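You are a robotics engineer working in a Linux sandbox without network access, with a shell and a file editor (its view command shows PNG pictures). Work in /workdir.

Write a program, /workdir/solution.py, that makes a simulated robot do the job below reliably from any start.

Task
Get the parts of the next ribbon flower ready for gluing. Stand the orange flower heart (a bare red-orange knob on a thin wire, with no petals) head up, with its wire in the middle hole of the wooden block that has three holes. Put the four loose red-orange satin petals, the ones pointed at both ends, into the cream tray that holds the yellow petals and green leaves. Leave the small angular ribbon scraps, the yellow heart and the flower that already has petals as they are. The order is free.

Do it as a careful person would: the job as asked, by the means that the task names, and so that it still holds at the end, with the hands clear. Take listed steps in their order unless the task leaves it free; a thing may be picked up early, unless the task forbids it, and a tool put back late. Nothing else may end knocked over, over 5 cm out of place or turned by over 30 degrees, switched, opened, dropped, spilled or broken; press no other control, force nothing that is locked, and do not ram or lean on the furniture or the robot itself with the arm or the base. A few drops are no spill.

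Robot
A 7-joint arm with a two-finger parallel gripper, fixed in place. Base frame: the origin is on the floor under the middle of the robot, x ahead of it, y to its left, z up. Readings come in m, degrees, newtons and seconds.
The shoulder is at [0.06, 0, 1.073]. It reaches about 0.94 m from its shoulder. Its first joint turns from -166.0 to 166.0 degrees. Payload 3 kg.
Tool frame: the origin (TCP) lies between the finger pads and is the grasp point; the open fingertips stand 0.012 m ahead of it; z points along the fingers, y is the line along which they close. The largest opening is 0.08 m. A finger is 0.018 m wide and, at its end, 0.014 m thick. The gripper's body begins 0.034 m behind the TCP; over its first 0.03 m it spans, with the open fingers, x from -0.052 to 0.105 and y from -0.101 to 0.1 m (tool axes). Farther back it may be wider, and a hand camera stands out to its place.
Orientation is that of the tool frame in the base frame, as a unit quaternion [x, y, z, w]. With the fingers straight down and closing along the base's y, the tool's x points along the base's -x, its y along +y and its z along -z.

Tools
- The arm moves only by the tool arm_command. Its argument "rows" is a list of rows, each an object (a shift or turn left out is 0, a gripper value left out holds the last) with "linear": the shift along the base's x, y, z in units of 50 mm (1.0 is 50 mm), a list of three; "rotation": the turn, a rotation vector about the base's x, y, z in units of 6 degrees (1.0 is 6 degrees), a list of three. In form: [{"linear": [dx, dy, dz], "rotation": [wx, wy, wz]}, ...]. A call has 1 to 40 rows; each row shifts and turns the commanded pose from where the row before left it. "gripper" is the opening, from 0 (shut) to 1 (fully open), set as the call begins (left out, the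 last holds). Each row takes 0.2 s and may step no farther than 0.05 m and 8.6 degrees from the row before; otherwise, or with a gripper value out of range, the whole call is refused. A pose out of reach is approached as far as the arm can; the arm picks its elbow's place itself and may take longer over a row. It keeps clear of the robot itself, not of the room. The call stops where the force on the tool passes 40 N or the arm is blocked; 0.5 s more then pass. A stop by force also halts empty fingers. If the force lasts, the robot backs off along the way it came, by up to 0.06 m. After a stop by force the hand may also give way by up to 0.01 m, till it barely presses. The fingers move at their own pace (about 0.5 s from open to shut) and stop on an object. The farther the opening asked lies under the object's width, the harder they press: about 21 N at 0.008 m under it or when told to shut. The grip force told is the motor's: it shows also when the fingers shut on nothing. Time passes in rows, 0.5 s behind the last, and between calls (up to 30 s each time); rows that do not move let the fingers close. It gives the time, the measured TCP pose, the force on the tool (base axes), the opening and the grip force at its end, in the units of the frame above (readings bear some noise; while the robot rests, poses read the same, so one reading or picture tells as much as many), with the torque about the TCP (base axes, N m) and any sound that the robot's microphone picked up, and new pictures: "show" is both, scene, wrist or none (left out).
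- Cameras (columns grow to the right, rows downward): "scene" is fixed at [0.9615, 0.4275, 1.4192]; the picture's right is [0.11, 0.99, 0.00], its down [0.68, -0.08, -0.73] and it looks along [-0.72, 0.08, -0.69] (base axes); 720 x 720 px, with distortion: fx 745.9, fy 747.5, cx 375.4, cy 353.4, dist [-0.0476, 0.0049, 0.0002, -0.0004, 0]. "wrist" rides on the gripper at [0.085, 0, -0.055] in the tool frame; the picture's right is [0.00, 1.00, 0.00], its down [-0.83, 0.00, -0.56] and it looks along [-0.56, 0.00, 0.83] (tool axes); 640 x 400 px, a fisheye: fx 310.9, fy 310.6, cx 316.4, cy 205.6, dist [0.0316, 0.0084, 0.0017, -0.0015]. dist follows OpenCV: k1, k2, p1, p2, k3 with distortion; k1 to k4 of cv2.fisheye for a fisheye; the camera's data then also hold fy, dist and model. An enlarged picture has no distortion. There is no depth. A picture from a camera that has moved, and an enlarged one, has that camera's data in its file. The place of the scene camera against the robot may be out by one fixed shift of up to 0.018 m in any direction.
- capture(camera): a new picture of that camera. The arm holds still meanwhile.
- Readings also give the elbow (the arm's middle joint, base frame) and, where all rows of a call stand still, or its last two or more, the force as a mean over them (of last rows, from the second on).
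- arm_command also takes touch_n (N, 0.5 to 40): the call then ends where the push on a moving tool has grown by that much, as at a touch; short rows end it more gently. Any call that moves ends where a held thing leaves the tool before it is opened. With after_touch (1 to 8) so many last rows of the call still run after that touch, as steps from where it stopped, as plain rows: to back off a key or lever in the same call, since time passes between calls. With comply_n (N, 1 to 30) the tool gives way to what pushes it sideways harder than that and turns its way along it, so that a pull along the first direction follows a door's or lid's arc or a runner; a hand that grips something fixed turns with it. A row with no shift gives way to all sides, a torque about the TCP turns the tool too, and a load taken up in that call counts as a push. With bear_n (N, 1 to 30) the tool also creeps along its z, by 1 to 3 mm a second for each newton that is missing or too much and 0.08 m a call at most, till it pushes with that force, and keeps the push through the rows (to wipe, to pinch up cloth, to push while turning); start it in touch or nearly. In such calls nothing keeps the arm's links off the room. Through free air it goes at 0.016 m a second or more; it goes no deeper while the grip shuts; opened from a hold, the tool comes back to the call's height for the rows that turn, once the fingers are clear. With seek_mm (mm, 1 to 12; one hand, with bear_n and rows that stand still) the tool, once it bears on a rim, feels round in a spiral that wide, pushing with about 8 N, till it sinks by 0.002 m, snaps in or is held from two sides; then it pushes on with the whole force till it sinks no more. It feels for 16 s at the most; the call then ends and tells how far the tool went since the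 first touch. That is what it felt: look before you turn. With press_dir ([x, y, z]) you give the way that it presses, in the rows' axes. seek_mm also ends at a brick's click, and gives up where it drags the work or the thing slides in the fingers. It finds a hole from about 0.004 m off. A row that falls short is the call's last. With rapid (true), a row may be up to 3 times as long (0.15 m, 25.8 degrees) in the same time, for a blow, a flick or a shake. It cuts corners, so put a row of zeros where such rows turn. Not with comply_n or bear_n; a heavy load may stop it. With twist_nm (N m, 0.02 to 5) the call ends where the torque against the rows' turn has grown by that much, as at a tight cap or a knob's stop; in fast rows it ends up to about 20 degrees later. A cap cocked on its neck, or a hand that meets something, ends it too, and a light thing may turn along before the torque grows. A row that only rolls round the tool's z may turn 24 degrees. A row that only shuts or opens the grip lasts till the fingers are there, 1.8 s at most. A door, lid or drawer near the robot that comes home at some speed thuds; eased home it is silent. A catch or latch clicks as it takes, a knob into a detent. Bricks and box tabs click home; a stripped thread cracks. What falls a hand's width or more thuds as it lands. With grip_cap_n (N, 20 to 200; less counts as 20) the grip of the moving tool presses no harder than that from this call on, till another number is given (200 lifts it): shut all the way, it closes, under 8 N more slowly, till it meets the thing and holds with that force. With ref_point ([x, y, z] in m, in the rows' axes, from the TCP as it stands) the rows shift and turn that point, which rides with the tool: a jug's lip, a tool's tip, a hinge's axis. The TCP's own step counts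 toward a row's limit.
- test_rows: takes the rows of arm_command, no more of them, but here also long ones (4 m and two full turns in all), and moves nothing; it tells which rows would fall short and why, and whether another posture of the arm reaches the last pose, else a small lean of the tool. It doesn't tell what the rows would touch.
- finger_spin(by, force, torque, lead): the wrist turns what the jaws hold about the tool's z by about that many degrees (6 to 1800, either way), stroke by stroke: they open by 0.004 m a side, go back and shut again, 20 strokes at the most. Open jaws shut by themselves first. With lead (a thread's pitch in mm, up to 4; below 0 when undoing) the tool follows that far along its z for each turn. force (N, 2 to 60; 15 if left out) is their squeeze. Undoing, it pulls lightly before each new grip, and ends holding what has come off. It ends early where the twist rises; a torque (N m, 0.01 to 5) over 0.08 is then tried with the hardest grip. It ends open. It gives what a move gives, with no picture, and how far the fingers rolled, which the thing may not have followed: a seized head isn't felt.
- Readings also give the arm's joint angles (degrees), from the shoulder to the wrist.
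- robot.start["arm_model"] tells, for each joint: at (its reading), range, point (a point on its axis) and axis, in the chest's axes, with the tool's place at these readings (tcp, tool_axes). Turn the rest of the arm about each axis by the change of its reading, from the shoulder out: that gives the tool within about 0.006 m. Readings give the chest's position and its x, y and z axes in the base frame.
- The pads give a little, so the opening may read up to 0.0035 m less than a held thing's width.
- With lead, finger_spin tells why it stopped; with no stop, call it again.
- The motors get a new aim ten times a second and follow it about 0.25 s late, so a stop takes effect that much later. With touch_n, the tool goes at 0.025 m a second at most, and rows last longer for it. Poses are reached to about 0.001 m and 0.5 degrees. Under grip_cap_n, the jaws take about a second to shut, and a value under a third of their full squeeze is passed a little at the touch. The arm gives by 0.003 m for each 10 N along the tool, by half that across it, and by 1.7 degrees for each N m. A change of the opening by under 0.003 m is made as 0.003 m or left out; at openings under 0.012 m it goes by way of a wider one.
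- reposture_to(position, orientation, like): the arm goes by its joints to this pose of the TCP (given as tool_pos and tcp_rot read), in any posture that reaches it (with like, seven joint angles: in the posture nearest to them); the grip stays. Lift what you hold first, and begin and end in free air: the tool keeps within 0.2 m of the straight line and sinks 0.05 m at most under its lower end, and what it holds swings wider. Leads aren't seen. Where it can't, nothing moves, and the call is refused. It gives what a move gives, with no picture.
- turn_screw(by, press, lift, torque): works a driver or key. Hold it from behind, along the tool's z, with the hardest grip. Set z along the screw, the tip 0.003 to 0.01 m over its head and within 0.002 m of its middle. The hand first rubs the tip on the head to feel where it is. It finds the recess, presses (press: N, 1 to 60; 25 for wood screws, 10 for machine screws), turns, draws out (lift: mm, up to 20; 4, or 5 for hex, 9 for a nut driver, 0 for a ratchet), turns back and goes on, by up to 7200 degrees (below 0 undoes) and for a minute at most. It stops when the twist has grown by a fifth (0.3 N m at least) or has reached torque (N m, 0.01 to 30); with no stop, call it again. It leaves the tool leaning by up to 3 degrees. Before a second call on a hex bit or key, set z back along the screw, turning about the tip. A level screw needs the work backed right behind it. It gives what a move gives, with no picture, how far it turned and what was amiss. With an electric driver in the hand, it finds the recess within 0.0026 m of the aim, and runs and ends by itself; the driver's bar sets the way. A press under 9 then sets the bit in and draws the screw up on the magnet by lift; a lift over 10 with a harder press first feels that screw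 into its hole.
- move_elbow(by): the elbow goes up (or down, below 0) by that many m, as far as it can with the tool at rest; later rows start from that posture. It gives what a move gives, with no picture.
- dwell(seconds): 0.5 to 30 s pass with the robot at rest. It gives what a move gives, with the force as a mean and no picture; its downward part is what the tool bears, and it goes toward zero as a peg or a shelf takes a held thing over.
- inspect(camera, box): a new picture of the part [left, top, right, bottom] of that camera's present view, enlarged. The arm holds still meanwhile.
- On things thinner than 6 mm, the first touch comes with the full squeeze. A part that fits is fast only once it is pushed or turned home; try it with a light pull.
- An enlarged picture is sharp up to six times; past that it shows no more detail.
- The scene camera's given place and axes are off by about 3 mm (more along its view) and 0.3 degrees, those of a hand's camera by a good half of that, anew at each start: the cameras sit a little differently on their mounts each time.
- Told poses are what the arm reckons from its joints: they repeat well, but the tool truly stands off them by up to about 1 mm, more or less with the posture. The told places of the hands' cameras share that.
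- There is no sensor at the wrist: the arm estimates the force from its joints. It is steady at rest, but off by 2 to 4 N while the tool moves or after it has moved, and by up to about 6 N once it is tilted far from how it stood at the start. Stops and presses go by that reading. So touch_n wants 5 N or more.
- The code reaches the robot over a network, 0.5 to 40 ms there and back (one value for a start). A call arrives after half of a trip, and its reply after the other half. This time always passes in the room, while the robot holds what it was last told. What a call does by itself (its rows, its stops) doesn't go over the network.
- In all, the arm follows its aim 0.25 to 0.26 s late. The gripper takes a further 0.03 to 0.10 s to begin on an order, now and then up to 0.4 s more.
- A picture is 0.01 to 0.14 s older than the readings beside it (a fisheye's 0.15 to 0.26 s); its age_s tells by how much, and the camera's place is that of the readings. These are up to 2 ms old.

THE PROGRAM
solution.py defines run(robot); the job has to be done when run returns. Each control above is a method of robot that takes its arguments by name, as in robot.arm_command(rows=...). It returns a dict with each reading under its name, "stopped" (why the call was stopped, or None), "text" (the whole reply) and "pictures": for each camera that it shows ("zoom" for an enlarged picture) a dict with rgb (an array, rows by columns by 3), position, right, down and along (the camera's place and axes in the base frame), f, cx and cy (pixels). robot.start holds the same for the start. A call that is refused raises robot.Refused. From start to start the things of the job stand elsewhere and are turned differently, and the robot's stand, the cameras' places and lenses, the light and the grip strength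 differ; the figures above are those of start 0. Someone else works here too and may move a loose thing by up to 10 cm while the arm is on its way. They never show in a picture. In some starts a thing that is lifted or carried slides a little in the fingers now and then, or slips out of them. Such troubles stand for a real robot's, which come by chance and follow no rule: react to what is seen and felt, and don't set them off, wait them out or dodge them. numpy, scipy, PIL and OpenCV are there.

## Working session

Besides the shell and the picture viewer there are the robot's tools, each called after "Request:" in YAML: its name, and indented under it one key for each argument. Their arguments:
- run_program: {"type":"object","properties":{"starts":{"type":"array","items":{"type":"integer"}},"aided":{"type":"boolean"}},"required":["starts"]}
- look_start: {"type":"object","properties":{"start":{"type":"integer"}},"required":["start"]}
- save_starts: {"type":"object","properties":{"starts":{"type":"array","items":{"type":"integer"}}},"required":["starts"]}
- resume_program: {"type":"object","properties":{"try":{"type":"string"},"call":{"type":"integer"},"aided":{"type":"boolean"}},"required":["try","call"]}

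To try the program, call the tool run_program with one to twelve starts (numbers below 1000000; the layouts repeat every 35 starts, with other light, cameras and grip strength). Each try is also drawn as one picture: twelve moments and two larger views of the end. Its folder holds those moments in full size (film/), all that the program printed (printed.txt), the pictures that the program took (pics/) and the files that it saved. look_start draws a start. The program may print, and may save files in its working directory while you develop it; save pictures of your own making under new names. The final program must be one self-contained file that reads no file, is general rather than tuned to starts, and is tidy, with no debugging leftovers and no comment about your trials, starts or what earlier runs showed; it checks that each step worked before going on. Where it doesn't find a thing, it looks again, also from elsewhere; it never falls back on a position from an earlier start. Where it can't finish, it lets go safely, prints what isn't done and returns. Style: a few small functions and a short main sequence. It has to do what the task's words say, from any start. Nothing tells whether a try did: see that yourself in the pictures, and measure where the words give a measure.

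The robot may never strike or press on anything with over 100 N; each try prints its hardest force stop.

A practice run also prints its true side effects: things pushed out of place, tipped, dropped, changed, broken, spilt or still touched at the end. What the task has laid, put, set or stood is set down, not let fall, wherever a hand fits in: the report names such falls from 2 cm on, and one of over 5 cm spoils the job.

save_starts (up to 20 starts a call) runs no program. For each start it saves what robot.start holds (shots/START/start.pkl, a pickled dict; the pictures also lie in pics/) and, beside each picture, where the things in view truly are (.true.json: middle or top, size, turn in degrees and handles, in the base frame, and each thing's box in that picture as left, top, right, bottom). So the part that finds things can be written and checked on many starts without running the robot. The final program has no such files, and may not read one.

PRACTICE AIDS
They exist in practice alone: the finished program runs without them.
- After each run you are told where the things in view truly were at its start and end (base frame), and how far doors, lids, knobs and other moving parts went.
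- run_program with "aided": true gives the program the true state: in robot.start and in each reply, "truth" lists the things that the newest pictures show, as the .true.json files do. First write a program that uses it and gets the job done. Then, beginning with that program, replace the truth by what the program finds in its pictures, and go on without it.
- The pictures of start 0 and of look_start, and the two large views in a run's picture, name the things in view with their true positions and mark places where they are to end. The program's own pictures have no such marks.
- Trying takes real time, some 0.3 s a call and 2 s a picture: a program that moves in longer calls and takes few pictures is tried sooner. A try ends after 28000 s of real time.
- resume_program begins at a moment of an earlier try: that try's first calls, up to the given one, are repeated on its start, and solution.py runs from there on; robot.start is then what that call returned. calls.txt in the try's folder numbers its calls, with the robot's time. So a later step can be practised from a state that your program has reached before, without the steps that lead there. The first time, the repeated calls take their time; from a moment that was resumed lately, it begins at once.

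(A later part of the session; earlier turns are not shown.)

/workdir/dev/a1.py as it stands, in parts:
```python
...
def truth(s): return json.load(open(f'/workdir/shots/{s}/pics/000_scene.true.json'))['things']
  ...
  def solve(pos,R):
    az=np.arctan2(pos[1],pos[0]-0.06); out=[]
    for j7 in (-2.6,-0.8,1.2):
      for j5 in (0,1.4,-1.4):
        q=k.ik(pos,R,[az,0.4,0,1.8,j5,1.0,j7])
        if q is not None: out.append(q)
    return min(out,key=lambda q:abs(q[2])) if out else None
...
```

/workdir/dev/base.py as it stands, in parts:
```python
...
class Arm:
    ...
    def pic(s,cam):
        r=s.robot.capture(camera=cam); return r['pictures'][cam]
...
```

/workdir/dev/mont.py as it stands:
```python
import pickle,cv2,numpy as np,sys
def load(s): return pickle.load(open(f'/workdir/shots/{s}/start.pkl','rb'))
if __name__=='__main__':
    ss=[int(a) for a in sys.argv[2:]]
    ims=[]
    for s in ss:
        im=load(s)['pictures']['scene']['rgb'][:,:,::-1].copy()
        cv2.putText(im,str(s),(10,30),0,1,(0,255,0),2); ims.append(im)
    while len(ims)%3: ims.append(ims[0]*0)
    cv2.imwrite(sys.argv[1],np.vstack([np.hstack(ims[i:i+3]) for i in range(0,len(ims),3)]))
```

```bash
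cd /workdir/dev; cat > a3.py <<'E'
import numpy as np
from a1 import truth
for s in range(35):
    T=truth(s); tr=[t for t in T if t['name']=='petal tray'][0]; c=np.array(tr.get('top',tr.get('centre')))[:2]; y=np.radians(tr['yaw'])
    R=np.array([[np.cos(y),np.sin(y)],[-np.sin(y),np.cos(y)]])
    def dist(p):
        q=np.abs((p-c)@R.T)-[0.065,0.085]; return np.linalg.norm(np.maximum(q,0),axis=-1)+np.minimum(q.max(-1),0)
    out=[]
    for t in T:
        if t['name']=='ribbon petal' and t['centre'][2]<0.7635:
            P=np.array(t['corners'])[:,:2]; D=np.linalg.norm(P[:,None]-P,axis=-1); i,j=np.unravel_index(D.argmax(),D.shape); a=np.arctan2(*(P[i]-P[j])[::-1]); m=np.array(t['centre'][:2])
            res=[]
            for dv in (0,20,-20,40,-40,90):
                b=a+np.radians(dv); ex=np.array([np.cos(b),np.sin(b)]); ey=np.array([-ex[1],ex[0]]); h={0:.027,20:.028,40:.031,90:.038}[abs(dv)]
                res.append(round(1e3*min(dist(m+ex*u+ey*v) for u in(-.009,0,.009) for v in(-h,h,-h+.014,h-.014))))
            if res[0]<6: out.append((round(1e3*dist(m)),res))
    if out: print(s,out)
E
python3 a3.py
```

```text
2 [(21, [-5, -7, 5, -9, 7, -2])]
7 [(19, [-5, -6, 2, -10, 9, 12])]
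13 [(16, [-10, -9, -1, -12, 3, 9])]
15 [(20, [4, -6, 6, -8, 13, -3])]
18 [(28, [0, 2, -1, 8, -4, 10])]
22 [(29, [1, 1, 10, -1, 16, 22])]
24 [(32, [4, 4, 14, 0, 20, 12])]
28 [(21, [-7, -3, -7, 3, -11, 6])]
31 [(17, [-11, -12, -11, -14, -9, 1])]
```

```bash
mkdir -p /workdir/src; cd /workdir/src; cat > p1_geo.py <<'E'
"""Get the parts of a ribbon flower ready: four petals into the tray, the heart into the block.

Pictures are resampled on planes, so all finding is done in metres. The scene camera says
roughly where things are, the wrist camera measures them just before each grasp, and the
scene camera's enlarged picture guides the wire into the hole.
"""
import itertools
from collections import namedtuple

import cv2
import numpy as np
from scipy import ndimage
from scipy.spatial.transform import Rotation

TABLE = 0.76
BLOCK_TOP = TABLE + 0.05
TRAY_FLOOR = TABLE + 0.004
CLUTTER_TOP = TABLE + 0.033             # no loose thing but the block is higher
TRAVEL = TABLE + 0.053                  # TCP height at which things are carried
BLOCK_HALF = (0.11, 0.04, 0.025)
TRAY_HALF = (0.085, 0.065, 0.008)
TRAY_WALL = 0.008
HOLE_PITCH, HOLE_DEPTH = 0.075, 0.038
WIRE = 0.172                            # from the middle of the heart's head to the wire's tip
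WIRE_RADIUS, HEAD_RADIUS = 0.0012, 0.012
PETALS = 4
FINGERTIP, FINGER_WIDTH, FINGER_THICK = 0.014, 0.018, 0.014
X, Y, UP = np.eye(3)

Petal = namedtuple("Petal", "centre axis points")
Heart = namedtuple("Heart", "head wire")        # wire: unit vector from head to tip


class Trouble(Exception):
    """A step did not work out; the caller looks again and retries."""


# ---------------------------------------------------------------- geometry

def unit(v):
    return v / np.linalg.norm(v)


def level(v):
    """The horizontal part of a vector."""
    return v * (1, 1, 0)


def at_height(point, z):
    return np.array([point[0], point[1], z])


def turned(v, degrees, axis=UP):
    return Rotation.from_rotvec(axis * np.radians(degrees)).as_matrix() @ v


def frame(z, x):
    """The orientation with this z axis whose x axis is nearest to x."""
    z = unit(z)
    x = unit(x - z * (x @ z))
    return np.column_stack([x, np.cross(z, x), z])


def hand_down(x, lean=0):
    """Fingers down with the camera on side x; a positive lean points them away from that side."""
    return turned(frame(-UP, x), lean, np.cross(UP, unit(level(x))))


def degrees_between(rot, other):
    return np.degrees(Rotation.from_matrix(rot @ other.T).magnitude())


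def on_plane(eye, point, origin, normal):
    """Where the line of sight from eye through point meets a plane."""
    return eye + (point - eye) * ((origin - eye) @ normal) / ((point - eye) @ normal)


def grid(*axes):
    """All combinations of the values, one to a row."""
    return np.stack(np.meshgrid(*axes, indexing="ij"), -1).reshape(-1, len(axes))


def wire_points(heart, count=18):
    return heart.head + np.linspace(0, WIRE, count)[:, None] * heart.wire


def distance_to_heart(points, heart):
    return np.linalg.norm(level(points[..., None, :] - wire_points(heart)), axis=-1).min(-1)


class Box:
    """An upright box; its first axis is given, its second lies to the left of that."""

    def __init__(self, centre, axis, half):
        self.centre, self.half = np.array(centre), np.array(half)
        self.axes = frame(UP, axis).T

    def gap(self, points, dims=3):
        """Distance from the box, negative inside; with dims=2 as seen from above."""
        over = (np.abs((points - self.centre) @ self.axes.T) - self.half)[..., :dims]
        return np.linalg.norm(np.maximum(over, 0), axis=-1) + np.minimum(over.max(-1), 0)


E
cat > p2_see.py <<'E'
# ---------------------------------------------------------------- finding things in pictures

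def project(pic, points):
    """Pixels of base-frame points."""
    local = (points - pic["position"]) @ np.array([pic["right"], pic["down"], pic["along"]]).T
    x, y, z = np.moveaxis(local, -1, 0)
    k = pic.get("dist", np.zeros(5))
    if pic.get("model") == "fisheye":
        r = np.hypot(x, y) + 1e-9
        angle = np.arctan2(r, z)
        scale = angle * np.polyval([*k[3::-1], 1], angle ** 2) / r
        u, v = x * scale, y * scale
    else:
        x, y = x / np.maximum(z, 1e-3), y / np.maximum(z, 1e-3)
        r2 = x * x + y * y
        scale = np.polyval([k[4], k[1], k[0], 1], np.minimum(r2, 1.5))
        u = x * scale + 2 * k[2] * x * y + k[3] * (r2 + 2 * x * x)
        v = y * scale + 2 * k[3] * x * y + k[2] * (r2 + 2 * y * y)
    return np.stack([pic["cx"] + pic["f"] * u, pic["cy"] + pic.get("fy", pic["f"]) * v], -1)


class View:
    """A picture resampled on a square of a plane (level unless axes are given), with colour masks."""

    def __init__(self, pic, centre, half, step, axes=(X, Y)):
        self.eye, self.step, self.axes = pic["position"], step, np.array(axes)
        self.normal = np.cross(*self.axes)
        self.corner = centre - half * self.axes.sum(0)
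        cells = np.arange(int(2 * half / step))
        self.points = self.corner + step * np.dstack(np.meshgrid(cells, cells)) @ self.axes
        pixels = project(pic, self.points).astype(np.float32)
        size = np.array(pic["rgb"].shape[1::-1])
        self.seen = ((pixels > 1) & (pixels < size - 2)).all(-1)
        rgb = cv2.remap(np.ascontiguousarray(pic["rgb"]), pixels[..., 0], pixels[..., 1],
                        cv2.INTER_LINEAR, borderMode=cv2.BORDER_REPLICATE).astype(np.float32) + 6
        self.bright = rgb.max(-1)
        self.warm = np.log(rgb[..., 0] / rgb[..., 1])
        self.gold = np.log(rgb[..., 1] / rgb[..., 2])
        self.red = self.seen & (self.warm > 0.7)
        self.green = self.seen & (self.warm < -0.35) & (self.gold > 0.1)
        self.yellow = self.seen & (self.gold > 0.75) & (np.abs(self.warm - 0.15) < 0.35)

    def at(self, image, points, outside=0, order=0):
        """The values of one of the view's images at base-frame points."""
        cells = np.moveaxis((points - self.corner) @ self.axes[::-1].T / self.step, -1, 0)
        return ndimage.map_coordinates(image.astype(np.float32), cells, order=order, cval=outside)

    def disc(self, width):
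        size = max(3, int(width / self.step) // 2 * 2 + 1)
        return cv2.getStructuringElement(cv2.MORPH_ELLIPSE, (size, size))

    def opened(self, mask, width):
        return cv2.morphologyEx(mask.astype(np.uint8), cv2.MORPH_OPEN, self.disc(width)) > 0

    def darkness(self, width):
        """How much darker than their surroundings marks narrower than width are, from 0 to 1."""
        smooth = cv2.GaussianBlur(self.bright, (0, 0), 0.7)
        return self.seen * (1 - smooth / cv2.morphologyEx(smooth, cv2.MORPH_CLOSE, self.disc(width)))

    def off_grey(self):
        """The two colour measures without the light's cast."""
        grey = self.seen & (np.abs(self.warm) < 0.3) & (np.abs(self.gold) < 0.3)
        if not grey.any():
            return self.warm, self.gold
        return self.warm - np.median(self.warm[grey]), self.gold - np.median(self.gold[grey])

    def things(self):
        """Whatever is too coloured or too dark to be bare table."""
        warm, gold = self.off_grey()
        dark = self.bright < 0.5 * np.median(self.bright[self.seen])
        return self.seen & self.opened((np.hypot(warm, gold) > 0.3) | dark, 0.002)

    def room(self, mask):
        """An image of the distance from the mask."""
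        return cv2.distanceTransform((~mask).astype(np.uint8), cv2.DIST_L2, 5).clip(0, 1e4) * self.step

    def blobs(self, mask, least, most):
        """The points of each connected patch whose area lies between least and most mm^2."""
        count, labels, stats, _ = cv2.connectedComponentsWithStats(mask.astype(np.uint8))
        areas = stats[:, cv2.CC_STAT_AREA] * (self.step * 1e3) ** 2
        return [self.points[labels == i] for i in range(1, count) if least < areas[i] < most]


def find_wood(view):
    """Middles of the wood-coloured patches that could be the block, the likeliest first."""
    warm, gold = view.off_grey()
    wood = view.opened(view.seen & (np.abs(warm - 0.22) < 0.14) & (np.abs(gold - 0.45) < 0.25), 0.015)
    patches = view.blobs(wood, 6e3, 6e4)
    return [p.mean(0) for p in sorted(patches, key=lambda p: abs(len(p) * view.step ** 2 - 0.027))]


def find_holes(view):
    """The block's three holes in their order, or None."""
    dark = view.opened(view.darkness(0.012) > 0.33, 0.003)
    wood = cv2.medianBlur(np.uint8(view.gold > 0.17), int(0.008 / view.step) * 2 + 1)
    spots = [p.mean(0) for p in view.blobs(dark, 7, 70) if np.ptp(p, axis=0).max() < 0.013]
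    spots = [p for p in spots if view.at(wood, p[None])[0]]
    best, least = None, 0.005
    for first, last in itertools.combinations(spots, 2):
        spread = abs(np.linalg.norm(first - last) / 2 - HOLE_PITCH)
        if spread < least:
            for middle in spots:
                misfit = spread + np.linalg.norm(middle - (first + last) / 2)
                if misfit < least:
                    best, least = np.array([first, middle, last]), misfit
    return best


def find_tray(view):
    """The cream rectangle round the yellow petals and green leaves, or None."""
    kinds = [[p.mean(0) for p in view.blobs(mask, 120, 1800)] for mask in (view.green, view.yellow)]
    marks = np.array(kinds[0] + kinds[1]).reshape(-1, 3)
    near = np.linalg.norm(marks[:, None] - marks, axis=-1) < 0.11
    votes = near[:, :len(kinds[0])].sum(1) * near[:, len(kinds[0]):].sum(1)
    if not votes.any():
        return None
    warm, gold = view.off_grey()
    cream = np.where(view.seen & (np.abs(warm) < 0.12) & (np.abs(gold) < 0.27), gold, np.nan)
    side = np.linspace(-0.8, 0.8, 9)
    outline = np.vstack([grid(side, [-1, 1]), grid([-1, 1], side)])
    inner, outer = (np.vstack([outline * TRAY_HALF[:2] + sign * depth * np.trunc(outline)
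                               for depth in (0.002, 0.005, 0.009)]) for sign in (-1, 1))
    centre, angle = marks[near[votes.argmax()]].mean(0), 0
    for reach, swing, turns in ((0.04, 90, 37), (0.005, 5, 11)):
        centres = centre + grid(*[np.linspace(-reach, reach, 17)] * 2, [0])
        fits = []
        for a in angle + np.linspace(-swing, swing, turns):
            axes = np.array([turned(X, a), turned(Y, a)])
            inside, outside = (view.at(cream, centres[:, None] + p @ axes, np.nan) for p in (inner, outer))
            edge = np.nan_to_num(np.clip(inside - outside, -0.1, 0.1)).mean(1)
            fits.append((edge.max(), a, edge.argmax()))
        contrast, angle, index = max(fits)
        centre = centres[index]
    if contrast < 0.025:
        return None
    return Box(at_height(centre, TABLE + TRAY_HALF[2]), turned(X, angle), TRAY_HALF)


def outline_measures(points, step):
    """Middle, long axis, length, width and likeness to itself when turned half round, of a patch."""
    centre = points.mean(0)
    axis = np.linalg.svd(points - centre, full_matrices=False)[2][0]
    local = (points - centre) @ np.array([axis, np.cross(UP, axis)]).T
    hull = cv2.convexHull(np.float32(local * 1e3))
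    shared = cv2.intersectConvexConvex(hull, -hull)[0]
    length, width = np.ptp(local, axis=0) + step
    return centre, axis, length, width, shared / max(cv2.contourArea(hull), 1)


def find_petals(view):
    """The red patches that are long, and pointed alike at both ends."""
    petals = []
    for points in view.blobs(ndimage.binary_fill_holes(view.red), 200, 800):
        centre, axis, length, width, likeness = outline_measures(points, view.step)
        if 0.032 < length < 0.054 and width < 0.6 * length and likeness > 0.8:
            petals.append(Petal(centre, axis, points))
    return petals


def trace_wire(view, dark, head, wire):
    """Fit the line of a wire to the dark ridge next to a first guess."""
    along = np.arange(0.018, 0.15, 0.002)
    for reach in (0.004, 0.0025):
        side = np.cross(view.normal, wire)
        offsets = np.linspace(-reach, reach, 21)
        ridge = view.at(dark, head + along[:, None, None] * wire + offsets[:, None] * side, order=1)
        weights = np.maximum(ridge - 0.6 * ridge.max(1, keepdims=True), 0) + 1e-9
        line = np.column_stack([along, weights @ offsets / weights.sum(1)])[ridge.max(1) > 0.25]
        if len(line) < 8:
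            break
        dx, dy, x, y = cv2.fitLine(np.float32(line * 5e3), cv2.DIST_WELSCH, 1, 0.01, 1e-4).ravel()
        head, wire = head + side * (y - x * dy / dx) / 5e3, unit(wire + side * dy / dx)
    return head, wire


def find_heart(view, guess=None, swing=25):
    """The bare red knob with a straight dark wire, or None; a guess narrows the search."""
    dark = view.darkness(0.007)
    evidence = np.where(view.seen, np.minimum(dark / 0.35, 1) * (dark > 0.12), np.nan)
    evidence[view.yellow | view.red] = -1.5
    along, offsets = np.arange(0.022, 0.15, 0.003), np.arange(-0.014, 0.0141, 0.001)
    if guess is None:
        wires = np.array([turned(view.axes[0], a, view.normal) for a in np.arange(0, 360, 0.75)])
    else:
        ahead = unit(guess.wire - view.normal * (guess.wire @ view.normal))
        wires = np.array([turned(ahead, a, view.normal) for a in np.arange(-swing, swing, 0.5)])
    sides = np.cross(view.normal, wires)
    rays = (offsets[:, None, None, None] * sides[:, None] + along[:, None] * wires[:, None])
    best, top = None, 0.42
    for points in view.blobs(view.opened(view.red, 0.009), 220, 1700):
        middle = points.mean(0)
        if guess is not None and np.linalg.norm(middle - guess.head) > 0.07:
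            continue
        halves = np.array_split(view.at(evidence, middle + rays, np.nan), 2, axis=-1)
        near, far = (np.nansum(h, -1).clip(0) / np.isfinite(h).sum(-1).clip(8) for h in halves)
        score = np.sqrt(near * far) - max(0, len(points) * view.step ** 2 - 9e-4) * 300
        if score.max() > top:
            top = score.max()
            i, j = np.unravel_index(score.argmax(), score.shape)
            best = points, middle + offsets[i] * sides[j], wires[j]
    if best is None:
        return None
    head, wire = trace_wire(view, dark, *best[1:])
    knob = best[0] - head
    knob = knob[np.abs(knob @ np.cross(view.normal, wire)) < HEAD_RADIUS]
    return Heart(head + wire * np.mean(knob @ wire), wire) if len(knob) else None


def find_tip(view, heart):
    """Where the dark line of the wire ends, or None."""
    along = np.arange(WIRE - 0.03, WIRE + 0.02, 0.0002)
    points = heart.head + along[:, None] * heart.wire
    dark = view.at(view.darkness(0.005), points, order=1)
    shade = np.median(dark[:50])
    gone = np.convolve(dark < 0.5 * shade, np.ones(8), "valid") == 8
    return points[gone.argmax()] if shade > 0.2 and gone.any() else None


E
cd /workdir/dev; cat > t1.py <<'E'
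import sys,os,time,json,pickle
exec(open('/workdir/src/p1_geo.py').read()); exec(open('/workdir/src/p2_see.py').read())
from mont import load
def truth(s): return json.load(open(f'/workdir/shots/{s}/pics/000_scene.true.json'))['things']
for s in sorted(int(x) for x in os.listdir('/workdir/shots')):
    t0=time.time(); pic=load(s)['pictures']['scene']; T=truth(s)
    c=on_plane(pic['position'],pic['position']+pic['along'],UP*TABLE,UP)
    c=np.array([0.45,0.25,0])
    v=View(pic,at_height(c,TABLE+0.012),0.62,0.00125)
    tr=find_tray(v); tt=[t for t in T if t['name']=='petal tray'][0]; tc=np.array(tt.get('top',tt.get('centre')))
    h=find_heart(v); th=[t for t in T if t['name']=='flower heart' and t['tilt']!=87][0]
    w=find_wood(View(pic,at_height(c,TABLE+0.03),0.62,0.003))
    P=np.array([t['centre'] for t in T if t['name']=='ribbon petal' and t['centre'][2]<0.7635]).mean(0)
    bl=P-([0.278,0.172,0] if P[1]>0.3 else [0.318,-0.075,0])
    e=lambda a,b:round(1e3*np.linalg.norm(level(a-b)))
    et=e(tr.centre,tc) if tr else 999; ea=round((np.degrees(np.arctan2(tr.axes[1,1],tr.axes[1,0]))-tt['yaw']+90)%180-90) if tr else 99
    eh=e(h.head+h.wire*0.08,np.array(th['centre'])) if h else 999
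    ew=[e(x,bl) for x in w]
    bad=et>28 or abs(ea)>4 or eh>28 or not ew or ew[0]>45
    if bad or s<3: print(s,'tray',et,ea,'heart',eh,'wood',ew,round(time.time()-t0,1))
E
time python3 t1.py
```

```text
0 tray 16 1 heart 14 wood [14] 0.6
1 tray 10 0 heart 11 wood [11] 0.5
2 tray 22 -1 heart 19 wood [24] 0.5
41 tray 29 0 heart 28 wood [21, 211] 0.3
47 tray 9 -1 heart 33 wood [8] 0.4
82 tray 23 0 heart 43 wood [14] 0.4
real	0m34.462s
user	0m32.821s
sys	0m1.335s
```

```bash
cd /workdir/src; cat > p3_arm.py <<'E'
# ---------------------------------------------------------------- the arm

# Balls (x, y, z, radius in the tool frame) that cover the hand with its camera and wrist.
HAND = np.array([(0, y, -0.063, 0.031) for y in np.linspace(-0.075, 0.075, 7)]
                + [(0.085, 0, -0.058, 0.025), (0.05, 0, -0.09, 0.02), (-0.034, 0, -0.06, 0.025),
                   (0, 0, -0.135, 0.07), (0, 0, -0.19, 0.05), (0, 0, -0.243, 0.048)])
FINGERS = np.array([(0, y, 0, FINGERTIP) for y in (-0.016, 0, 0.016)])


class Joints:
    """Forward and inverse kinematics from the arm model that the robot gives."""

    def __init__(self, start):
        model, chest = start["arm_model"], np.array(start["chest position"])
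        self.zero = np.radians(model["at"])
        self.low, self.high = np.radians(np.array(model["range"]) + (7, -7)).T
        self.low[3] = np.radians(40)            # short of a stretched elbow
        self.points, self.tcp = model["point"] + chest, model["tcp"] + chest
        self.axes = np.array([unit(np.array(axis)) for axis in model["axis"]])
        self.rot = Rotation.from_matrix(np.transpose(model["tool_axes"])).as_matrix()

    def forward(self, q):
        """The TCP, the tool's orientation, and each joint's point and axis."""
        turns = Rotation.from_rotvec(self.axes * (q - self.zero)[:, None]).as_matrix()
        rot, shift, points, axes = np.eye(3), np.zeros(3), [], []
        for point, axis, turn in zip(self.points, self.axes, turns):
            points.append(rot @ point + shift)
            axes.append(rot @ axis)
            rot = rot @ turn
            shift = points[-1] - rot @ point
        return rot @ self.tcp + shift, rot @ self.rot, np.array(points), np.array(axes)

    def inverse(self, pos, rot, q):
        """Joint angles near q, with the elbow up, that reach the pose; or None."""
        for count in range(40):
            now, now_rot, points, axes = self.forward(q)
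            error = np.r_[pos - now, 0.3 * cv2.Rodrigues(rot @ now_rot.T)[0].ravel()]
            size = np.linalg.norm(error)
            if size < 5e-4:
                return q
            jacobian = np.vstack([np.cross(axes, now - points).T, 0.3 * axes.T])
            inverse = jacobian.T @ np.linalg.inv(jacobian @ jacobian.T + 1e-4 * np.eye(6))
            change = inverse @ error * min(1, 0.1 / size)
            if count < 15:
                change -= (np.eye(7) - inverse @ jacobian)[:, 2] * 0.5 * q[2]
            q = np.clip(q + change * min(1, 0.4 / np.abs(change).max()), self.low, self.high)
        return None

    def seed(self, pos, rot):
        """Rough joint angles for a pose, from which inverse finds the usual posture."""
        out = unit(level(pos - self.points[0]))
        left = np.cross(UP, out)
        bearing = np.arctan2(out[1], out[0])
        if rot[2, 2] > -0.6:
            return np.array([bearing, 0.4, 0, 2.3, np.copysign(1.6, rot[:, 2] @ left), 1.5, 0])
        roll = np.arctan2(rot[:, 0] @ left, -rot[:, 0] @ out)
        middle = (self.low[6] + self.high[6]) / 2
        return np.array([bearing, 0.5, 0, 1.7, 0, 1, (roll - middle + np.pi) % (2 * np.pi) + middle - np.pi])

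    def balls(self, q, extra):
        """Middles and radii of balls that cover forearm and hand, and of extra ones in the tool frame."""
        pos, rot, points, axes = self.forward(q)
        tool = np.vstack([HAND, extra])
        forearm = np.vstack([np.linspace(points[3], points[5], 7),
                             points[5] + 0.06 * axes[5], points[5] - 0.06 * axes[5]])
        return np.vstack([forearm, pos + tool[:, :3] @ rot.T]), np.r_[[0.062] * len(forearm), tool[:, 3]]


class Arm:
    """Collision-checked moves, the gripper and the cameras."""

    def __init__(self, robot):
        self.robot, self.joints = robot, Joints(robot.start)
        self.read(robot.start)
        self.aim = self.home = self.pos, self.rot
        self.obstacles = {"clutter": Box(UP * (CLUTTER_TOP - 1), X, (3, 3, 1))}
        self.load = np.empty((0, 4))            # balls that cover what is held
        self.scene = robot.start["pictures"]["scene"]
        self.scene_shift, self.wrist_shift = np.zeros(3), np.zeros(3)

    def read(self, reply):
        self.pos = np.array(reply["tool_pos"])
        self.rot = Rotation.from_quat(reply["tcp_rot"]).as_matrix()
        self.q = np.radians(reply["joint angles"])
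        self.opening = reply["grip_width"]

    def command(self, rows, **options):
        """Run rows, with a slow and light grip; False if they were stopped."""
        for first in range(0, len(rows), 40):
            reply = self.robot.arm_command(rows=rows[first:first + 40], grip_cap_n=20, **options)
            self.read(reply)
            if reply["stopped"] or "bear_n" in options:
                self.aim = self.pos, self.rot
            if reply["stopped"]:
                log("stopped", reply["stopped"], reply["ft_force"])  #DEV
                return False
        return True

    def follow(self, poses, **options):
        rows = []
        for pos, rot in poses:
            turn = Rotation.from_matrix(rot @ self.aim[1].T).as_rotvec(degrees=True)
            rows.append({"linear": list((pos - self.aim[0]) / 0.05), "rotation": list(turn / 6)})
            self.aim = pos, rot
        return self.command(rows + [{}], **options)

    def straight(self, pos, rot=None, step=0.02, **options):
        """Move in a straight line, step metres to a row; False if stopped."""
        start, start_rot = self.aim
        turn = Rotation.from_matrix((start_rot if rot is None else rot) @ start_rot.T).as_rotvec()
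        count = int(max(np.linalg.norm(pos - start) / step, np.linalg.norm(turn) / 0.08)) + 1
        return self.follow([(start + (pos - start) * t, Rotation.from_rotvec(turn * t).as_matrix() @ start_rot)
                            for t in np.arange(1, count + 1) / count], **options)

    def settle(self, pos, rot):
        """Go to a nearby pose and take out what the tool is measured to be off."""
        for _ in range(3):
            if np.linalg.norm(pos - self.pos) > 0.0005 or degrees_between(rot, self.rot) > 0.4:
                self.aim = self.pos, self.rot
                self.straight(pos, rot)

    def rise(self, z=TRAVEL):
        if self.aim[0][2] < z - 0.003:
            self.straight(at_height(self.aim[0], z), step=0.012)

    def grip(self, opening):
        return self.command([{}] * 2, gripper=opening / 0.08)

    def clear(self, q, carrying=True):
        """Whether a posture is clear of the obstacles; fingers and load count only when carrying."""
        extra = np.vstack([FINGERS, self.load]) if carrying else np.empty((0, 4))
        middles, radii = self.joints.balls(q, extra)
        return all((box.gap(middles) > radii).all() for box in self.obstacles.values())

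    def posture(self, pos, rot, carrying=True):
        """Joint angles that reach a pose clear of the obstacles, or None."""
        q = self.joints.inverse(pos, rot, self.joints.seed(pos, rot))
        return q if q is not None and abs(q[2]) < 0.35 and self.clear(q, carrying) else None

    def can_work_at(self, pos, rot):
        """Whether a low pose can be reached straight down from the travel height."""
        return (self.posture(pos, rot, carrying=False) is not None
                and self.posture(at_height(pos, max(TRAVEL, pos[2] + 0.03)), rot) is not None)

    def route(self, corners, rot, goal):
        """Poses along a path of four corners, turning on its middle leg; None if it is not clear."""
        poses, q = [], self.q
        for leg, (start, end) in enumerate(zip(corners, corners[1:])):
            swing = np.abs(goal - self.q).max() if leg == 1 else 0
            count = int(max(np.linalg.norm(end - start) / 0.025, swing / 0.07) + 0.99)
            for t in np.arange(1, count + 1) / count:
                between = self.q + (goal - self.q) * np.clip(leg - 1 + t, 0, 1)
                poses.append((start + (end - start) * t, self.joints.forward(between)[1]))
                q = self.joints.inverse(*poses[-1], between)
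                leaving = np.linalg.norm(poses[-1][0] - corners[0]) < 0.03 and end[2] > start[2]
                if q is None or not (leaving or self.clear(q)):
                    return None
        return poses + [(corners[-1], rot)]

    def travel(self, pos, rot):
        """Go to a pose in free air by the lowest clear route."""
        goal, start = self.posture(pos, rot), self.aim[0]
        if goal is None:
            raise Trouble("a pose is out of reach")
        for height, (first, last) in itertools.product((0, 0.08, 0.14, 0.2, 0.26, 0.32),
                                                       ((0, 1), (0.45, 1), (0, 0.55), (0.3, 0.7))):
            vias = [start + (pos - start) * share for share in (first, last)]
            poses = self.route([start, *(at_height(p, max(p[2], TABLE + height)) for p in vias), pos], rot, goal)
            if poses is not None:
                break
        else:
            raise Trouble("there is no clear route")
        log("travel", pos, "h", height, first, last, "q", np.degrees(goal).round())  #DEV
        if not self.follow(poses) or np.linalg.norm(pos - self.pos) > 0.01 or degrees_between(rot, self.rot) > 4:
            log("off", self.pos - pos, degrees_between(rot, self.rot), np.degrees(self.q).round())  #DEV
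            self.aim = self.pos, self.rot
            raise Trouble("a move fell short")

    def wrist_picture(self):
        pic = self.robot.capture(camera="wrist")["pictures"]["wrist"]
        return {**pic, "position": pic["position"] + self.rot @ self.wrist_shift}

    def scene_picture(self, centre=None, half=None):
        """The scene camera's whole view, or its part within half metres of centre enlarged."""
        if centre is None:
            pic = self.robot.capture(camera="scene")["pictures"]["scene"]
        else:
            size = np.array(self.scene["rgb"].shape[1::-1])
            reach = min(half * self.scene["f"] / np.linalg.norm(centre - self.scene["position"]), size.min() / 2)
            middle = np.clip(project(self.scene, centre - self.scene_shift), reach, size - reach)
            box = [int(edge) for edge in np.r_[middle - reach, middle + reach]]
            pic = self.robot.inspect(camera="scene", box=box)["pictures"]["zoom"]
        return {**pic, "position": pic["position"] + self.scene_shift}

    def look_at(self, point, height, sides=None):
        """A wrist picture with point ahead of the fingers, from height above it."""
        if sides is None:
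            inward = unit(level(self.joints.points[0] - point))
            sides = [turned(inward, a) for a in (0, 35, -35, 70, -70)]
        for lean, side in itertools.product((0, 15, 30, 45), sides):
            rot = hand_down(side, lean)
            sight = rot @ (-0.45, 0, 1)
            pos = point + sight * height / sight[2] - rot @ (0.085, 0, -0.055)
            pos[2] = max(pos[2], TRAVEL)
            if self.posture(pos, rot) is not None:
                self.travel(pos, rot)
                return self.wrist_picture()
        raise Trouble("a place cannot be looked at")


E
cat > p4_job.py <<'E'
# ---------------------------------------------------------------- looking round

class Bench:
    """What is known of the table; every entry comes from this run's pictures."""

    def __init__(self, arm):
        self.arm = arm
        self.block = self.tray = self.heart = None
        self.leads = []                         # where loose petals were seen last

    def table_view(self, z, step):
        """The scene camera's view of everything in reach, with the arm out of the way."""
        arm = self.arm
        if np.linalg.norm(arm.pos - arm.home[0]) > 0.01:
            arm.travel(*arm.home)
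        centre = on_plane(arm.scene["position"], arm.scene["position"] + arm.scene["along"], UP * z, UP)
        view = View(arm.scene_picture(), centre, 0.7, step)
        view.red &= np.linalg.norm(view.points - arm.joints.points[0], axis=-1) < 1.03
        return view

    def sweep(self, z, step):
        """Wrist views that together cover the table before the robot."""
        shoulder = self.arm.joints.points[0]
        ahead = unit(level(self.arm.scene["position"] + self.arm.scene["along"] - shoulder))
        for reach, swing in itertools.product((0.62, 0.78, 0.46), (0, -22, 22)):
            place = at_height(shoulder + reach * turned(ahead, swing), z)
            try:
                yield View(self.arm.look_at(place, 0.28), place, 0.25, step)
            except Trouble:
                continue

    def note_block(self, holes):
        """Keep the block's place, with its second axis pointing away from the robot."""
        axis = holes[2] - holes[0]
        axis *= np.sign(np.cross(UP, axis) @ (holes[1] - self.arm.joints.points[0]))
        self.block = Box(at_height(holes[1], TABLE + BLOCK_HALF[2]), axis, BLOCK_HALF)
        self.arm.obstacles["block"] = Box(self.block.centre, axis, np.add(BLOCK_HALF, 0.004))
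        # The bench lamp overhangs the back of the table, behind the block.
        lamp = self.block.centre + np.array([-0.107, 0.372, 0.52]) @ self.block.axes
        self.arm.obstacles.setdefault("lamp", Box(lamp, axis, (0.105, 0.105, 0.195)))

    def scene_holes(self, near):
        place = at_height(near, BLOCK_TOP)
        return find_holes(View(self.arm.scene_picture(place, 0.14), place, 0.16, 0.0004))

    def locate_block(self):
        """Find the block, and use its holes to true up both cameras."""
        arm = self.arm
        found = (self.scene_holes(p) for p in find_wood(self.table_view(TABLE + 0.03, 0.003))[:4])
        swept = (find_holes(view) for view in self.sweep(BLOCK_TOP, 0.0005))
        holes = next((h for h in itertools.chain(found, swept) if h is not None), None)
        if holes is None:
            raise Trouble("the block is not to be seen")
        self.note_block(holes)
        seen, arm.wrist_shift = [], np.zeros(3)
        for side in (self.block.axes[0], -self.block.axes[0]):
            sides = [turned(side, a) for a in (0, 20, -20, 40, -40)]
            pic = arm.look_at(holes[1], 0.19, sides)
            spots = find_holes(View(pic, holes[1], 0.2, 0.0004))
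            if spots is None:
                raise Trouble("the block's holes are not to be seen")
            seen.append((spots if (spots[2] - spots[0]) @ self.block.axes[0] > 0 else spots[::-1], arm.rot[:, :2]))
        (first, first_axes), (second, second_axes) = seen
        shift = np.linalg.lstsq(first_axes - second_axes, (second - first).mean(0), rcond=None)[0]
        log("wrist shift", shift * 1e3)  #DEV
        if np.linalg.norm(shift) > 0.007:
            raise Trouble("the block has moved")
        arm.wrist_shift = np.r_[shift, 0]
        holes = (first + second + (first_axes + second_axes) @ shift) / 2
        self.note_block(holes)
        arm.travel(*arm.home)
        self.true_up_scene(holes)

    def true_up_scene(self, holes):
        """Shift the scene camera so that its lines of sight meet the holes where they are."""
        arm = self.arm
        spots = self.scene_holes(holes[1])
        if spots is None:
            raise Trouble("the scene camera does not show the holes")
        spots = spots if (spots[2] - spots[0]) @ (holes[2] - holes[0]) > 0 else spots[::-1]
        eye = arm.scene["position"] + arm.scene_shift
        across = [np.eye(3) - np.outer(ray, ray) for ray in (unit(spot - eye) for spot in spots)]
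        shift = arm.scene_shift + np.linalg.solve(sum(across) + 0.003 * np.eye(3),
                                                  sum(a @ (hole - eye) for a, hole in zip(across, holes)))
        log("hole", holes[1], "scene shift", shift * 1e3)  #DEV
        if np.linalg.norm(shift) > 0.035:
            raise Trouble("the block has moved")
        arm.scene_shift = shift

    def survey(self):
        """Rough places of the tray, the heart and the loose petals from the scene camera."""
        view = self.table_view(TABLE + 0.01, 0.00125)
        self.tray, self.heart, self.leads = find_tray(view), find_heart(view), []
        places = [at_height(p.mean(0), TABLE + 0.002) for p in view.blobs(view.red, 80, 2500)]
        places = [on_plane(view.eye, at_height(p, TABLE + 0.01), p, UP) for p in places]
        while places:
            group = [p for p in places if np.linalg.norm(p - places[0]) < 0.13]
            places = [p for p in places if np.linalg.norm(p - places[0]) >= 0.13]
            middle = np.mean(group, axis=0)
            petals = find_petals(View(self.arm.scene_picture(middle, 0.12), middle, 0.15, 0.0004))
            self.leads += [p.centre for p in self.loose(petals)
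                           if all(np.linalg.norm(p.centre - lead) > 0.01 for lead in self.leads)]
        log("survey tray", self.tray and self.tray.centre, "heart", self.heart, "leads", np.array(self.leads))  #DEV

    def loose(self, petals):
        return [p for p in petals if self.tray is None or self.tray.gap(p.centre, 2) > -TRAY_WALL]

    def look_at_tray(self):
        """Measure the tray from above; gives the view of its floor."""
        for attempt in range(3):
            if attempt == 1:
                self.survey()
            if attempt == 2:
                self.tray = next(filter(None, map(find_tray, self.sweep(TABLE + 0.01, 0.001))), None)
            for _ in range(2 if self.tray else 0):
                aimed = self.tray.centre
                pic = self.arm.look_at(aimed, 0.22)
                self.tray = find_tray(View(pic, at_height(aimed, TABLE + 0.013), 0.22, 0.0008))
                log("tray", self.tray and (self.tray.centre, self.tray.axes[0]))  #DEV
                if self.tray is None:
                    break
                if np.linalg.norm(self.tray.centre - aimed) < 0.025:
                    return View(pic, at_height(self.tray.centre, TRAY_FLOOR + 0.002), 0.12, 0.0005)
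        raise Trouble("the tray is not to be seen")


def finger_marks(opening):
    """Points that cover both fingertips, in the tool frame."""
    across = opening / 2 + np.linspace(0, FINGER_THICK, 5)
    return grid(np.linspace(-0.5, 0.5, 5) * FINGER_WIDTH, np.r_[-across, across], [FINGERTIP])


# ---------------------------------------------------------------- the petals

PETAL_PINCH, PETAL_RELEASE = 0.0105, 0.022


def petals_in_tray(view, tray):
    """How many red petals lie on the tray's floor; touching ones are told by their area."""
    patches = [p for p in view.blobs(view.red, 130, 3000) if tray.gap(p.mean(0), 2) < -TRAY_WALL]
    return sum(max(1, int(len(p) * view.step ** 2 / 440e-6 + 0.35)) for p in patches)


def plan_pinch(bench, view, petals):
    """The easiest way to pinch one of the petals: (petal, TCP, orientation, opening), or None."""
    arm, options = bench.arm, []
    hard, soft = view.room(view.things() & (view.room(view.red) > 0.002)), view.room(view.red)
    for petal, twist, slide in itertools.product(petals, (0, 15, -15, 30, -30, 45, -45, 60, -60, 90), (0, 0.004, -0.004)):
        rot = hand_down(turned(petal.axis, twist))
        x, y = ((petal.points - petal.centre) @ rot - (slide, 0, 0)).T[:2]
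        y = y[np.abs(x) < FINGER_WIDTH / 2 + 0.002]
        opening = np.ptp(y) + 0.006
        centre = petal.centre + rot @ (slide, (y.min() + y.max()) / 2, 0)
        marks = centre + finger_marks(opening) @ rot.T
        room = view.at(hard, marks, 1).min()
        if bench.tray:
            room = min(room, bench.tray.gap(marks, 2).min())
        cost = ((twist / 30) ** 2 + abs(slide) * 150 + 2 * np.mean(view.at(soft, marks, 1) < 0.001)
                + 1500 * max(0, 0.004 - room))
        if room > 0:
            options += [(cost + (lean / 12) ** 2 + degrees_between(hand_down(side), arm.rot) / 400,
                         petal, centre, side, lean, opening)
                        for side in (rot[:, 0], -rot[:, 0]) for lean in (0, 8, -8, 16, -16, 22)]
    for cost, petal, centre, side, lean, opening in sorted(options, key=lambda option: option[0]):
        rot = hand_down(side, lean)
        edge = rot @ (-np.sign(lean) * FINGER_WIDTH / 2, 0, FINGERTIP)      # what touches the table
        pos = at_height(centre, TABLE) - (edge + rot[:, 2] * FINGERTIP * 0.6) / 1.6 * (1, 1, 0) - edge * UP
        if arm.can_work_at(pos, rot):
            log("pinch", petal.centre, "cost %.1f" % cost, "twist %.0f" % np.degrees(np.arccos(min(1, abs(side @ petal.axis)))), "lean", lean, "open %.4f" % opening)  #DEV
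            return petal, pos, rot, opening
    return None


def holds_petal(arm):
    """Whether red fills the gap between the fingertips."""
    between = arm.pos + arm.rot[:, 2] * (FINGERTIP - 0.003)
    view = View(arm.wrist_picture(), between, 0.02, 0.0005, arm.rot[:, :2].T)
    gap = between + grid(np.linspace(-0.012, 0.012, 13), np.linspace(-0.004, 0.004, 9), [0]) @ arm.rot.T
    log("held", view.at(view.red, gap).mean())  #DEV
    return view.at(view.red, gap).mean() > 0.2


def find_loose_petals(bench):
    """A close view and the loose petals in it; looks further and further round for them."""
    arm = bench.arm
    for attempt in range(3):
        if attempt == 1:
            bench.survey()
        if attempt == 2:
            swept = (bench.loose(find_petals(view)) for view in bench.sweep(TABLE + 0.002, 0.0005))
            bench.leads = [p.centre for p in next(filter(None, swept), [])]
        while bench.leads:
            group = [p for p in bench.leads if np.linalg.norm(p - bench.leads[0]) < 0.08]
            bench.leads = [p for p in bench.leads if np.linalg.norm(p - bench.leads[0]) >= 0.08]
            middle = np.mean(group, axis=0)
            view = View(arm.look_at(middle, 0.135), middle, 0.13, 0.0004)
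            petals = bench.loose(find_petals(view))
            if petals:
                bench.leads += [p.centre for p in petals
                                if all(np.linalg.norm(p.centre - lead) > 0.015 for lead in bench.leads)]
                return view, petals
    raise Trouble("no loose petal is to be seen")


def pick_petal(bench):
    """Pinch a loose petal; gives its outline in the tool frame."""
    arm = bench.arm
    view, petals = find_loose_petals(bench)
    for attempt in range(4):
        plan = plan_pinch(bench, view, petals)
        if plan is None:
            raise Trouble("no petal can be pinched where it lies")
        petal, pos, rot, opening = plan
        if attempt and np.linalg.norm(level(pos - arm.pos)) < 0.006 and degrees_between(rot, arm.rot) < 35:
            break
        arm.grip(opening)
        arm.travel(at_height(pos, TRAVEL), rot)
        view = View(arm.wrist_picture(), petal.centre, 0.08, 0.0003)
        petals = [p for p in find_petals(view) if np.linalg.norm(p.centre - petal.centre) < 0.012]
        if not petals:
            raise Trouble("the petal is no longer where it was")
    else:
        raise Trouble("the petal does not lie still")
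    if abs(opening - arm.opening) > 0.0015:
        arm.grip(opening)
    arm.straight(pos + UP * 0.02, rot)
    arm.settle(pos + UP * 0.02, rot)
    arm.straight(pos + UP * 0.003, step=0.004, touch_n=6)
    if arm.pos[2] < pos[2] + 0.006:
        arm.command([{}] * 6, bear_n=2)
    log("down", (arm.pos - pos) * 1e3, arm.opening)  #DEV
    if abs(arm.pos[2] - pos[2]) > 0.004:
        raise Trouble("a finger did not get down to the table")
    snap(arm)  #DEV
    arm.grip(PETAL_PINCH)
    snap(arm)  #DEV
    arm.rise()
    if not holds_petal(arm):
        raise Trouble("the petal was not caught")
    bench.leads = [p for p in bench.leads if np.linalg.norm(p - petal.centre) > 0.015]
    return (petal.points[::40] - at_height(pos, petal.centre[2])) @ hand_down(rot[:, 0])


def plan_spot(bench, view, outline):
    """TCP and orientation that lay the held petal on the freest part of the tray's floor."""
    arm, tray, options = bench.arm, bench.tray, []
    others, reds = view.room(view.yellow | view.green), view.room(view.red)
    spots = at_height(tray.centre, TRAY_FLOOR) + grid(np.arange(-0.06, 0.061, 0.004), np.arange(-0.04, 0.041, 0.004), [0]) @ tray.axes
    for angle in range(0, 360, 15):
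        rot = hand_down(turned(tray.axes[0], angle))
        cover, marks = (spots[:, None] + p @ rot.T for p in (outline, finger_marks(PETAL_RELEASE)))
        fits = (tray.gap(cover, 2).max(1) < -TRAY_WALL - 0.004) & (tray.gap(marks, 2).max(1) < -TRAY_WALL - 0.003)
        if bench.heart:
            fits[fits] = distance_to_heart(marks[fits], bench.heart).min(1) > 0.012
        cost = (np.clip(1 - view.at(others, cover) / 0.004, 0, 1).mean(1)
                + 8 * np.clip(1 - view.at(reds, cover) / 0.007, 0, 1).mean(1)
                + 0.3 * (view.at(reds, marks) == 0).mean(1) + degrees_between(rot, arm.rot) / 1e4)
        options += [(cost[i], spots[i], rot) for i in np.flatnonzero(fits)]
    for cost, spot, rot in sorted(options, key=lambda option: option[0])[:400]:
        pos = spot + UP * (FINGERTIP + 0.0055)
        if arm.can_work_at(pos, rot):
            log("spot", pos, "cost %.2f" % cost)  #DEV
            return pos, rot
    raise Trouble("no spot in the tray can be reached")


def tray_unmoved(arm, view):
    """Whether the leaves and yellow petals in sight lie where the earlier view has them."""
    now = View(arm.wrist_picture(), view.points.mean((0, 1)), 0.12, 0.001)
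    marks = now.points[now.opened(now.yellow | now.green, 0.004)]
    share = np.mean(view.at(view.room(view.yellow | view.green), marks, 1) < 0.004) if len(marks) else 0
    log("tray unmoved", len(marks), share)  #DEV
    return len(marks) > 100 and share > 0.7


def place_petal(bench, view, outline):
    """Lay the held petal in the tray, of which view is the latest look."""
    arm = bench.arm
    for _ in range(3):
        pos, rot = plan_spot(bench, view, outline)
        arm.travel(at_height(pos, TRAVEL), rot)
        if not holds_petal(arm):
            raise Trouble("the petal slipped out")
        if tray_unmoved(arm, view):
            break
        view = bench.look_at_tray()
    else:
        raise Trouble("the tray does not stand still")
    arm.settle(at_height(pos, TRAVEL), rot)
    arm.straight(pos, step=0.005, touch_n=6)
    log("laid", (arm.pos - pos) * 1e3)  #DEV
    if arm.pos[2] > pos[2] + 0.005:
        arm.straight(arm.pos + UP * 0.002)
    arm.grip(PETAL_RELEASE)
    snap(arm)  #DEV
    arm.rise()


def fill_tray(bench):
    """Move petals until the tray shows all four; gives how many it shows."""
    count = 0
    for rounds_left in range(3 * PETALS + 2, -1, -1):
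        try:
            view = bench.look_at_tray()
            count = petals_in_tray(view, bench.tray)
            log("in tray", count)  #DEV
            if count >= PETALS or not rounds_left:
                break
            place_petal(bench, view, pick_petal(bench))
        except Trouble as trouble:
            print("petals:", trouble)
            let_go(bench)
    return count


E
cat > p5_heart.py <<'E'
# ---------------------------------------------------------------- the heart

WIRE_OPENING = 0.018
HOVER = 0.009                                   # of the wire's tip over the block while aiming


def sight_heart(pic, guess, half=0.2):
    middle = guess.head + 0.07 * guess.wire
    return find_heart(View(pic, middle, half, 0.0006), guess)


def measure_heart(bench):
    """The lying heart in space, from two wrist views; also gives the second picture."""
    arm = bench.arm
    for attempt in range(4):
        if attempt in (1, 2):
            bench.survey()
        if attempt == 3:
            bench.heart = next(filter(None, map(find_heart, bench.sweep(TABLE + 0.012, 0.0008))), None)
        guess, sights = bench.heart, []
        for offset in (-0.04, 0.04) if guess else ():
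            across = unit(np.cross(UP, guess.wire))
            pic = arm.look_at(guess.head + 0.055 * guess.wire + offset * across, 0.19)
            seen = sight_heart(pic, guess)
            if seen is None:
                break
            sights.append((pic["position"], seen))
        if len(sights) < 2:
            continue
        normals = [unit(np.cross(seen.head - eye, seen.wire)) for eye, seen in sights]
        wire = unit(np.cross(*normals))
        wire *= np.sign(wire @ guess.wire)
        heads = [on_plane(eye, seen.head, other_eye, normal)
                 for (eye, seen), (other_eye, _), normal in zip(sights, sights[::-1], normals[::-1])]
        heart = Heart(np.mean(heads, axis=0), wire)
        log("heart", heart, "gap", (heads[0] - heads[1]) * 1e3, "angle", np.degrees(np.arccos(abs(normals[0] @ normals[1]))))  #DEV
        if np.linalg.norm(heads[0] - heads[1]) < 0.015 and TABLE - 0.004 < wire_points(heart)[:, 2].min() < BLOCK_TOP + 0.02:
            bench.heart = heart
            return heart, pic
    raise Trouble("the heart is not to be seen")


def plan_grasp(bench, heart, view):
    """The best grasp of the wire: TCP, orientation, and whether it serves to stand the heart up."""
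    things = view.things() & (view.room(view.red) > 0.002)
    things[things] = distance_to_heart(view.points[things], heart) > 0.0065
    things, petals, options = view.room(things), view.room(view.red), []
    for distance, side, lean in itertools.product((0.034, 0.042, 0.052, 0.062, 0.08, 0.095, 0.11, 0.125),
                                                  (-1, 1), (8, 0, 16, -8, 22)):
        rot = hand_down(side * heart.wire, lean)
        point = heart.head + distance * heart.wire
        pos = point - rot[:, 2] * (FINGERTIP - 0.008)
        marks = pos + finger_marks(WIRE_OPENING) @ rot.T
        pos[2] += max(0, TABLE + 0.0025 - marks[:, 2].min())
        room = min(view.at(things, marks, 1).min(), bench.block.gap(marks).min(),
                   bench.tray.gap(marks).min() if bench.tray else 1)
        serves = side < 0 and distance < 0.07 and rot[:, 2] @ heart.wire > -0.1 and rot[:, 2] @ heart.wire < 0.5
        cost = (3 * (not serves) + 15 * distance + abs(lean) / 20 + 2000 * max(0, 0.004 - room)
                + np.mean(view.at(petals, marks, 1) == 0))
        options.append((cost, pos, rot, serves))
    for cost, pos, rot, serves in sorted(options, key=lambda option: option[0]):
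        if bench.arm.can_work_at(pos, rot):
            log("grasp", pos, "cost %.2f" % cost, "serves", serves, "dist", np.linalg.norm(pos - heart.head), "lean", np.degrees(np.arccos(-rot[2, 2])))  #DEV
            return pos, rot, serves
    raise Trouble("the heart is out of reach")


def note_grip(arm, heart):
    """Keep where the heart sits in the tool frame."""
    arm.held = Heart((heart.head - arm.pos) @ arm.rot, heart.wire @ arm.rot)
    arm.load = np.column_stack([wire_points(arm.held), [HEAD_RADIUS] + [0.004] * 17])


def held_heart(arm):
    return Heart(arm.pos + arm.rot @ arm.held.head, arm.rot @ arm.held.wire)


def holds_heart(arm):
    """Whether the fingers are kept apart by something as thin as the wire."""
    log("opening", arm.opening)  #DEV
    return 0.0005 < arm.opening < 0.005


def grasp_heart(bench, heart, pos, rot):
    """Pinch the wire at the planned pose and lift the heart."""
    arm = bench.arm
    above = at_height(pos, max(TRAVEL, pos[2] + 0.03))
    arm.grip(WIRE_OPENING)
    arm.travel(above, rot)
    arm.settle(above, rot)
    pic, point = arm.wrist_picture(), heart.head + heart.wire * ((pos - heart.head) @ heart.wire)
    view = View(pic, point, 0.15, 0.0005, (heart.wire, unit(np.cross(UP, heart.wire))))
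    head, wire = trace_wire(view, view.darkness(0.007), *heart)
    shown = view.at(view.darkness(0.007), head + np.linspace(0.02, 0.15, 60)[:, None] * wire, np.nan, 1)
    offset = (on_plane(head, head + wire, point, heart.wire) - point) @ rot[:, 1]
    log("hover", "offset %.4f" % offset, "shown", np.mean(shown[np.isfinite(shown)] > 0.25))  #DEV
    if abs(offset) > 0.005 or np.mean(shown[np.isfinite(shown)] > 0.25) < 0.4:
        raise Trouble("the heart is no longer where it was")
    arm.straight(pos + offset * rot[:, 1], step=0.005, touch_n=6)
    if arm.pos[2] > pos[2] + 0.004:
        raise Trouble("a finger touched down beside the wire")
    snap(arm)  #DEV
    arm.grip(0)
    note_grip(arm, Heart(heart.head + rot[:, 1] * ((arm.pos - point) @ rot[:, 1]), heart.wire))
    arm.rise(above[2])
    snap(arm)  #DEV
    if not holds_heart(arm):
        raise Trouble("the wire was not caught")


def free_berths(bench):
    """Ways to lay the heart on bare table behind the block, where the good grasp reaches it."""
    arm, block = bench.arm, bench.block
    middle = at_height(block.centre + 0.19 * block.axes[1] + 0.08 * block.axes[0], TABLE + 0.005)
    view = View(arm.look_at(middle, 0.3), middle, 0.35, 0.001)
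    ahead = (view.points - view.eye) @ arm.rot
    taken = view.things() | ~view.seen | (ahead[..., 0] < -1.05 * ahead[..., 2])
    for box in filter(None, (block, bench.tray)):
        taken |= box.gap(view.points, 2) < 0.005
    room, berths = view.room(taken), []
    for along, back, angle in grid(np.arange(-0.16, 0.33, 0.02), np.arange(0.06, 0.31, 0.02), range(0, 360, 20)):
        head = at_height(block.centre + along * block.axes[0] + back * block.axes[1], TABLE + HEAD_RADIUS)
        heart = Heart(head, turned(X, angle))
        points = wire_points(heart)
        margin = (view.at(room, points) - np.r_[[0.03] * 6, [0.012] * 12]).min()
        if margin > -0.005 and ((points - block.centre) @ block.axes[1]).min() > 0:
            berths.append((min(margin, 0.025), heart))
    log("berths", len(berths))  #DEV
    return berths


def lay_heart(bench, berths):
    """Lay the held heart down on the best berth that this grasp and the next can reach."""
    arm, now = bench.arm, held_heart(bench.arm)

    def cost(berth):
        margin, heart = berth
        return -40 * margin + np.linalg.norm(heart.head - now.head) - 0.15 * heart.wire @ now.wire

    for _, heart in sorted(berths, key=cost):
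        rot = frame(UP, heart.wire) @ frame(UP, now.wire).T @ arm.rot
        pos = heart.head - rot @ arm.held.head
        lowest = min((pos + finger_marks(WIRE_OPENING) @ rot.T)[:, 2].min(), (pos + wire_points(arm.held) @ rot.T)[:, 2].min())
        pos[2] += max(0.001, TABLE + 0.002 - lowest)
        if arm.can_work_at(pos, rot) and arm.can_work_at(heart.head + 0.04 * heart.wire + 0.005 * UP, hand_down(-heart.wire)):
            break
    else:
        raise Trouble("there is no room to lay the heart down")
    log("lay", heart)  #DEV
    arm.travel(at_height(pos, max(TRAVEL, pos[2] + 0.03)), rot)
    if not holds_heart(arm):
        raise Trouble("the heart slipped out")
    arm.straight(pos, step=0.004, touch_n=6)
    release(arm, WIRE_OPENING)
    arm.rise()
    bench.heart = heart


def release(arm, opening):
    arm.grip(opening)
    arm.held, arm.load = None, np.empty((0, 4))


def take_heart(bench, to_stand):
    """Grasp the heart; True if it is held so that it can be stood up, else it is laid on bare table."""
    heart, pic = measure_heart(bench)
    view = View(pic, heart.head + 0.07 * heart.wire, 0.14, 0.0006)
    pos, rot, serves = plan_grasp(bench, heart, view)
    berths = None if serves and to_stand else free_berths(bench)
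    grasp_heart(bench, heart, pos, rot)
    if berths is not None:
        lay_heart(bench, berths)
    return berths is None


def upright(arm, heading):
    """The orientation that holds the wire plumb with the fingers pointing along heading."""
    return frame(-UP, heading) @ frame(arm.held.wire, UP).T


def over_hole(arm, hole, heading, height):
    """The pose with the wire plumb and its tip at height over the hole."""
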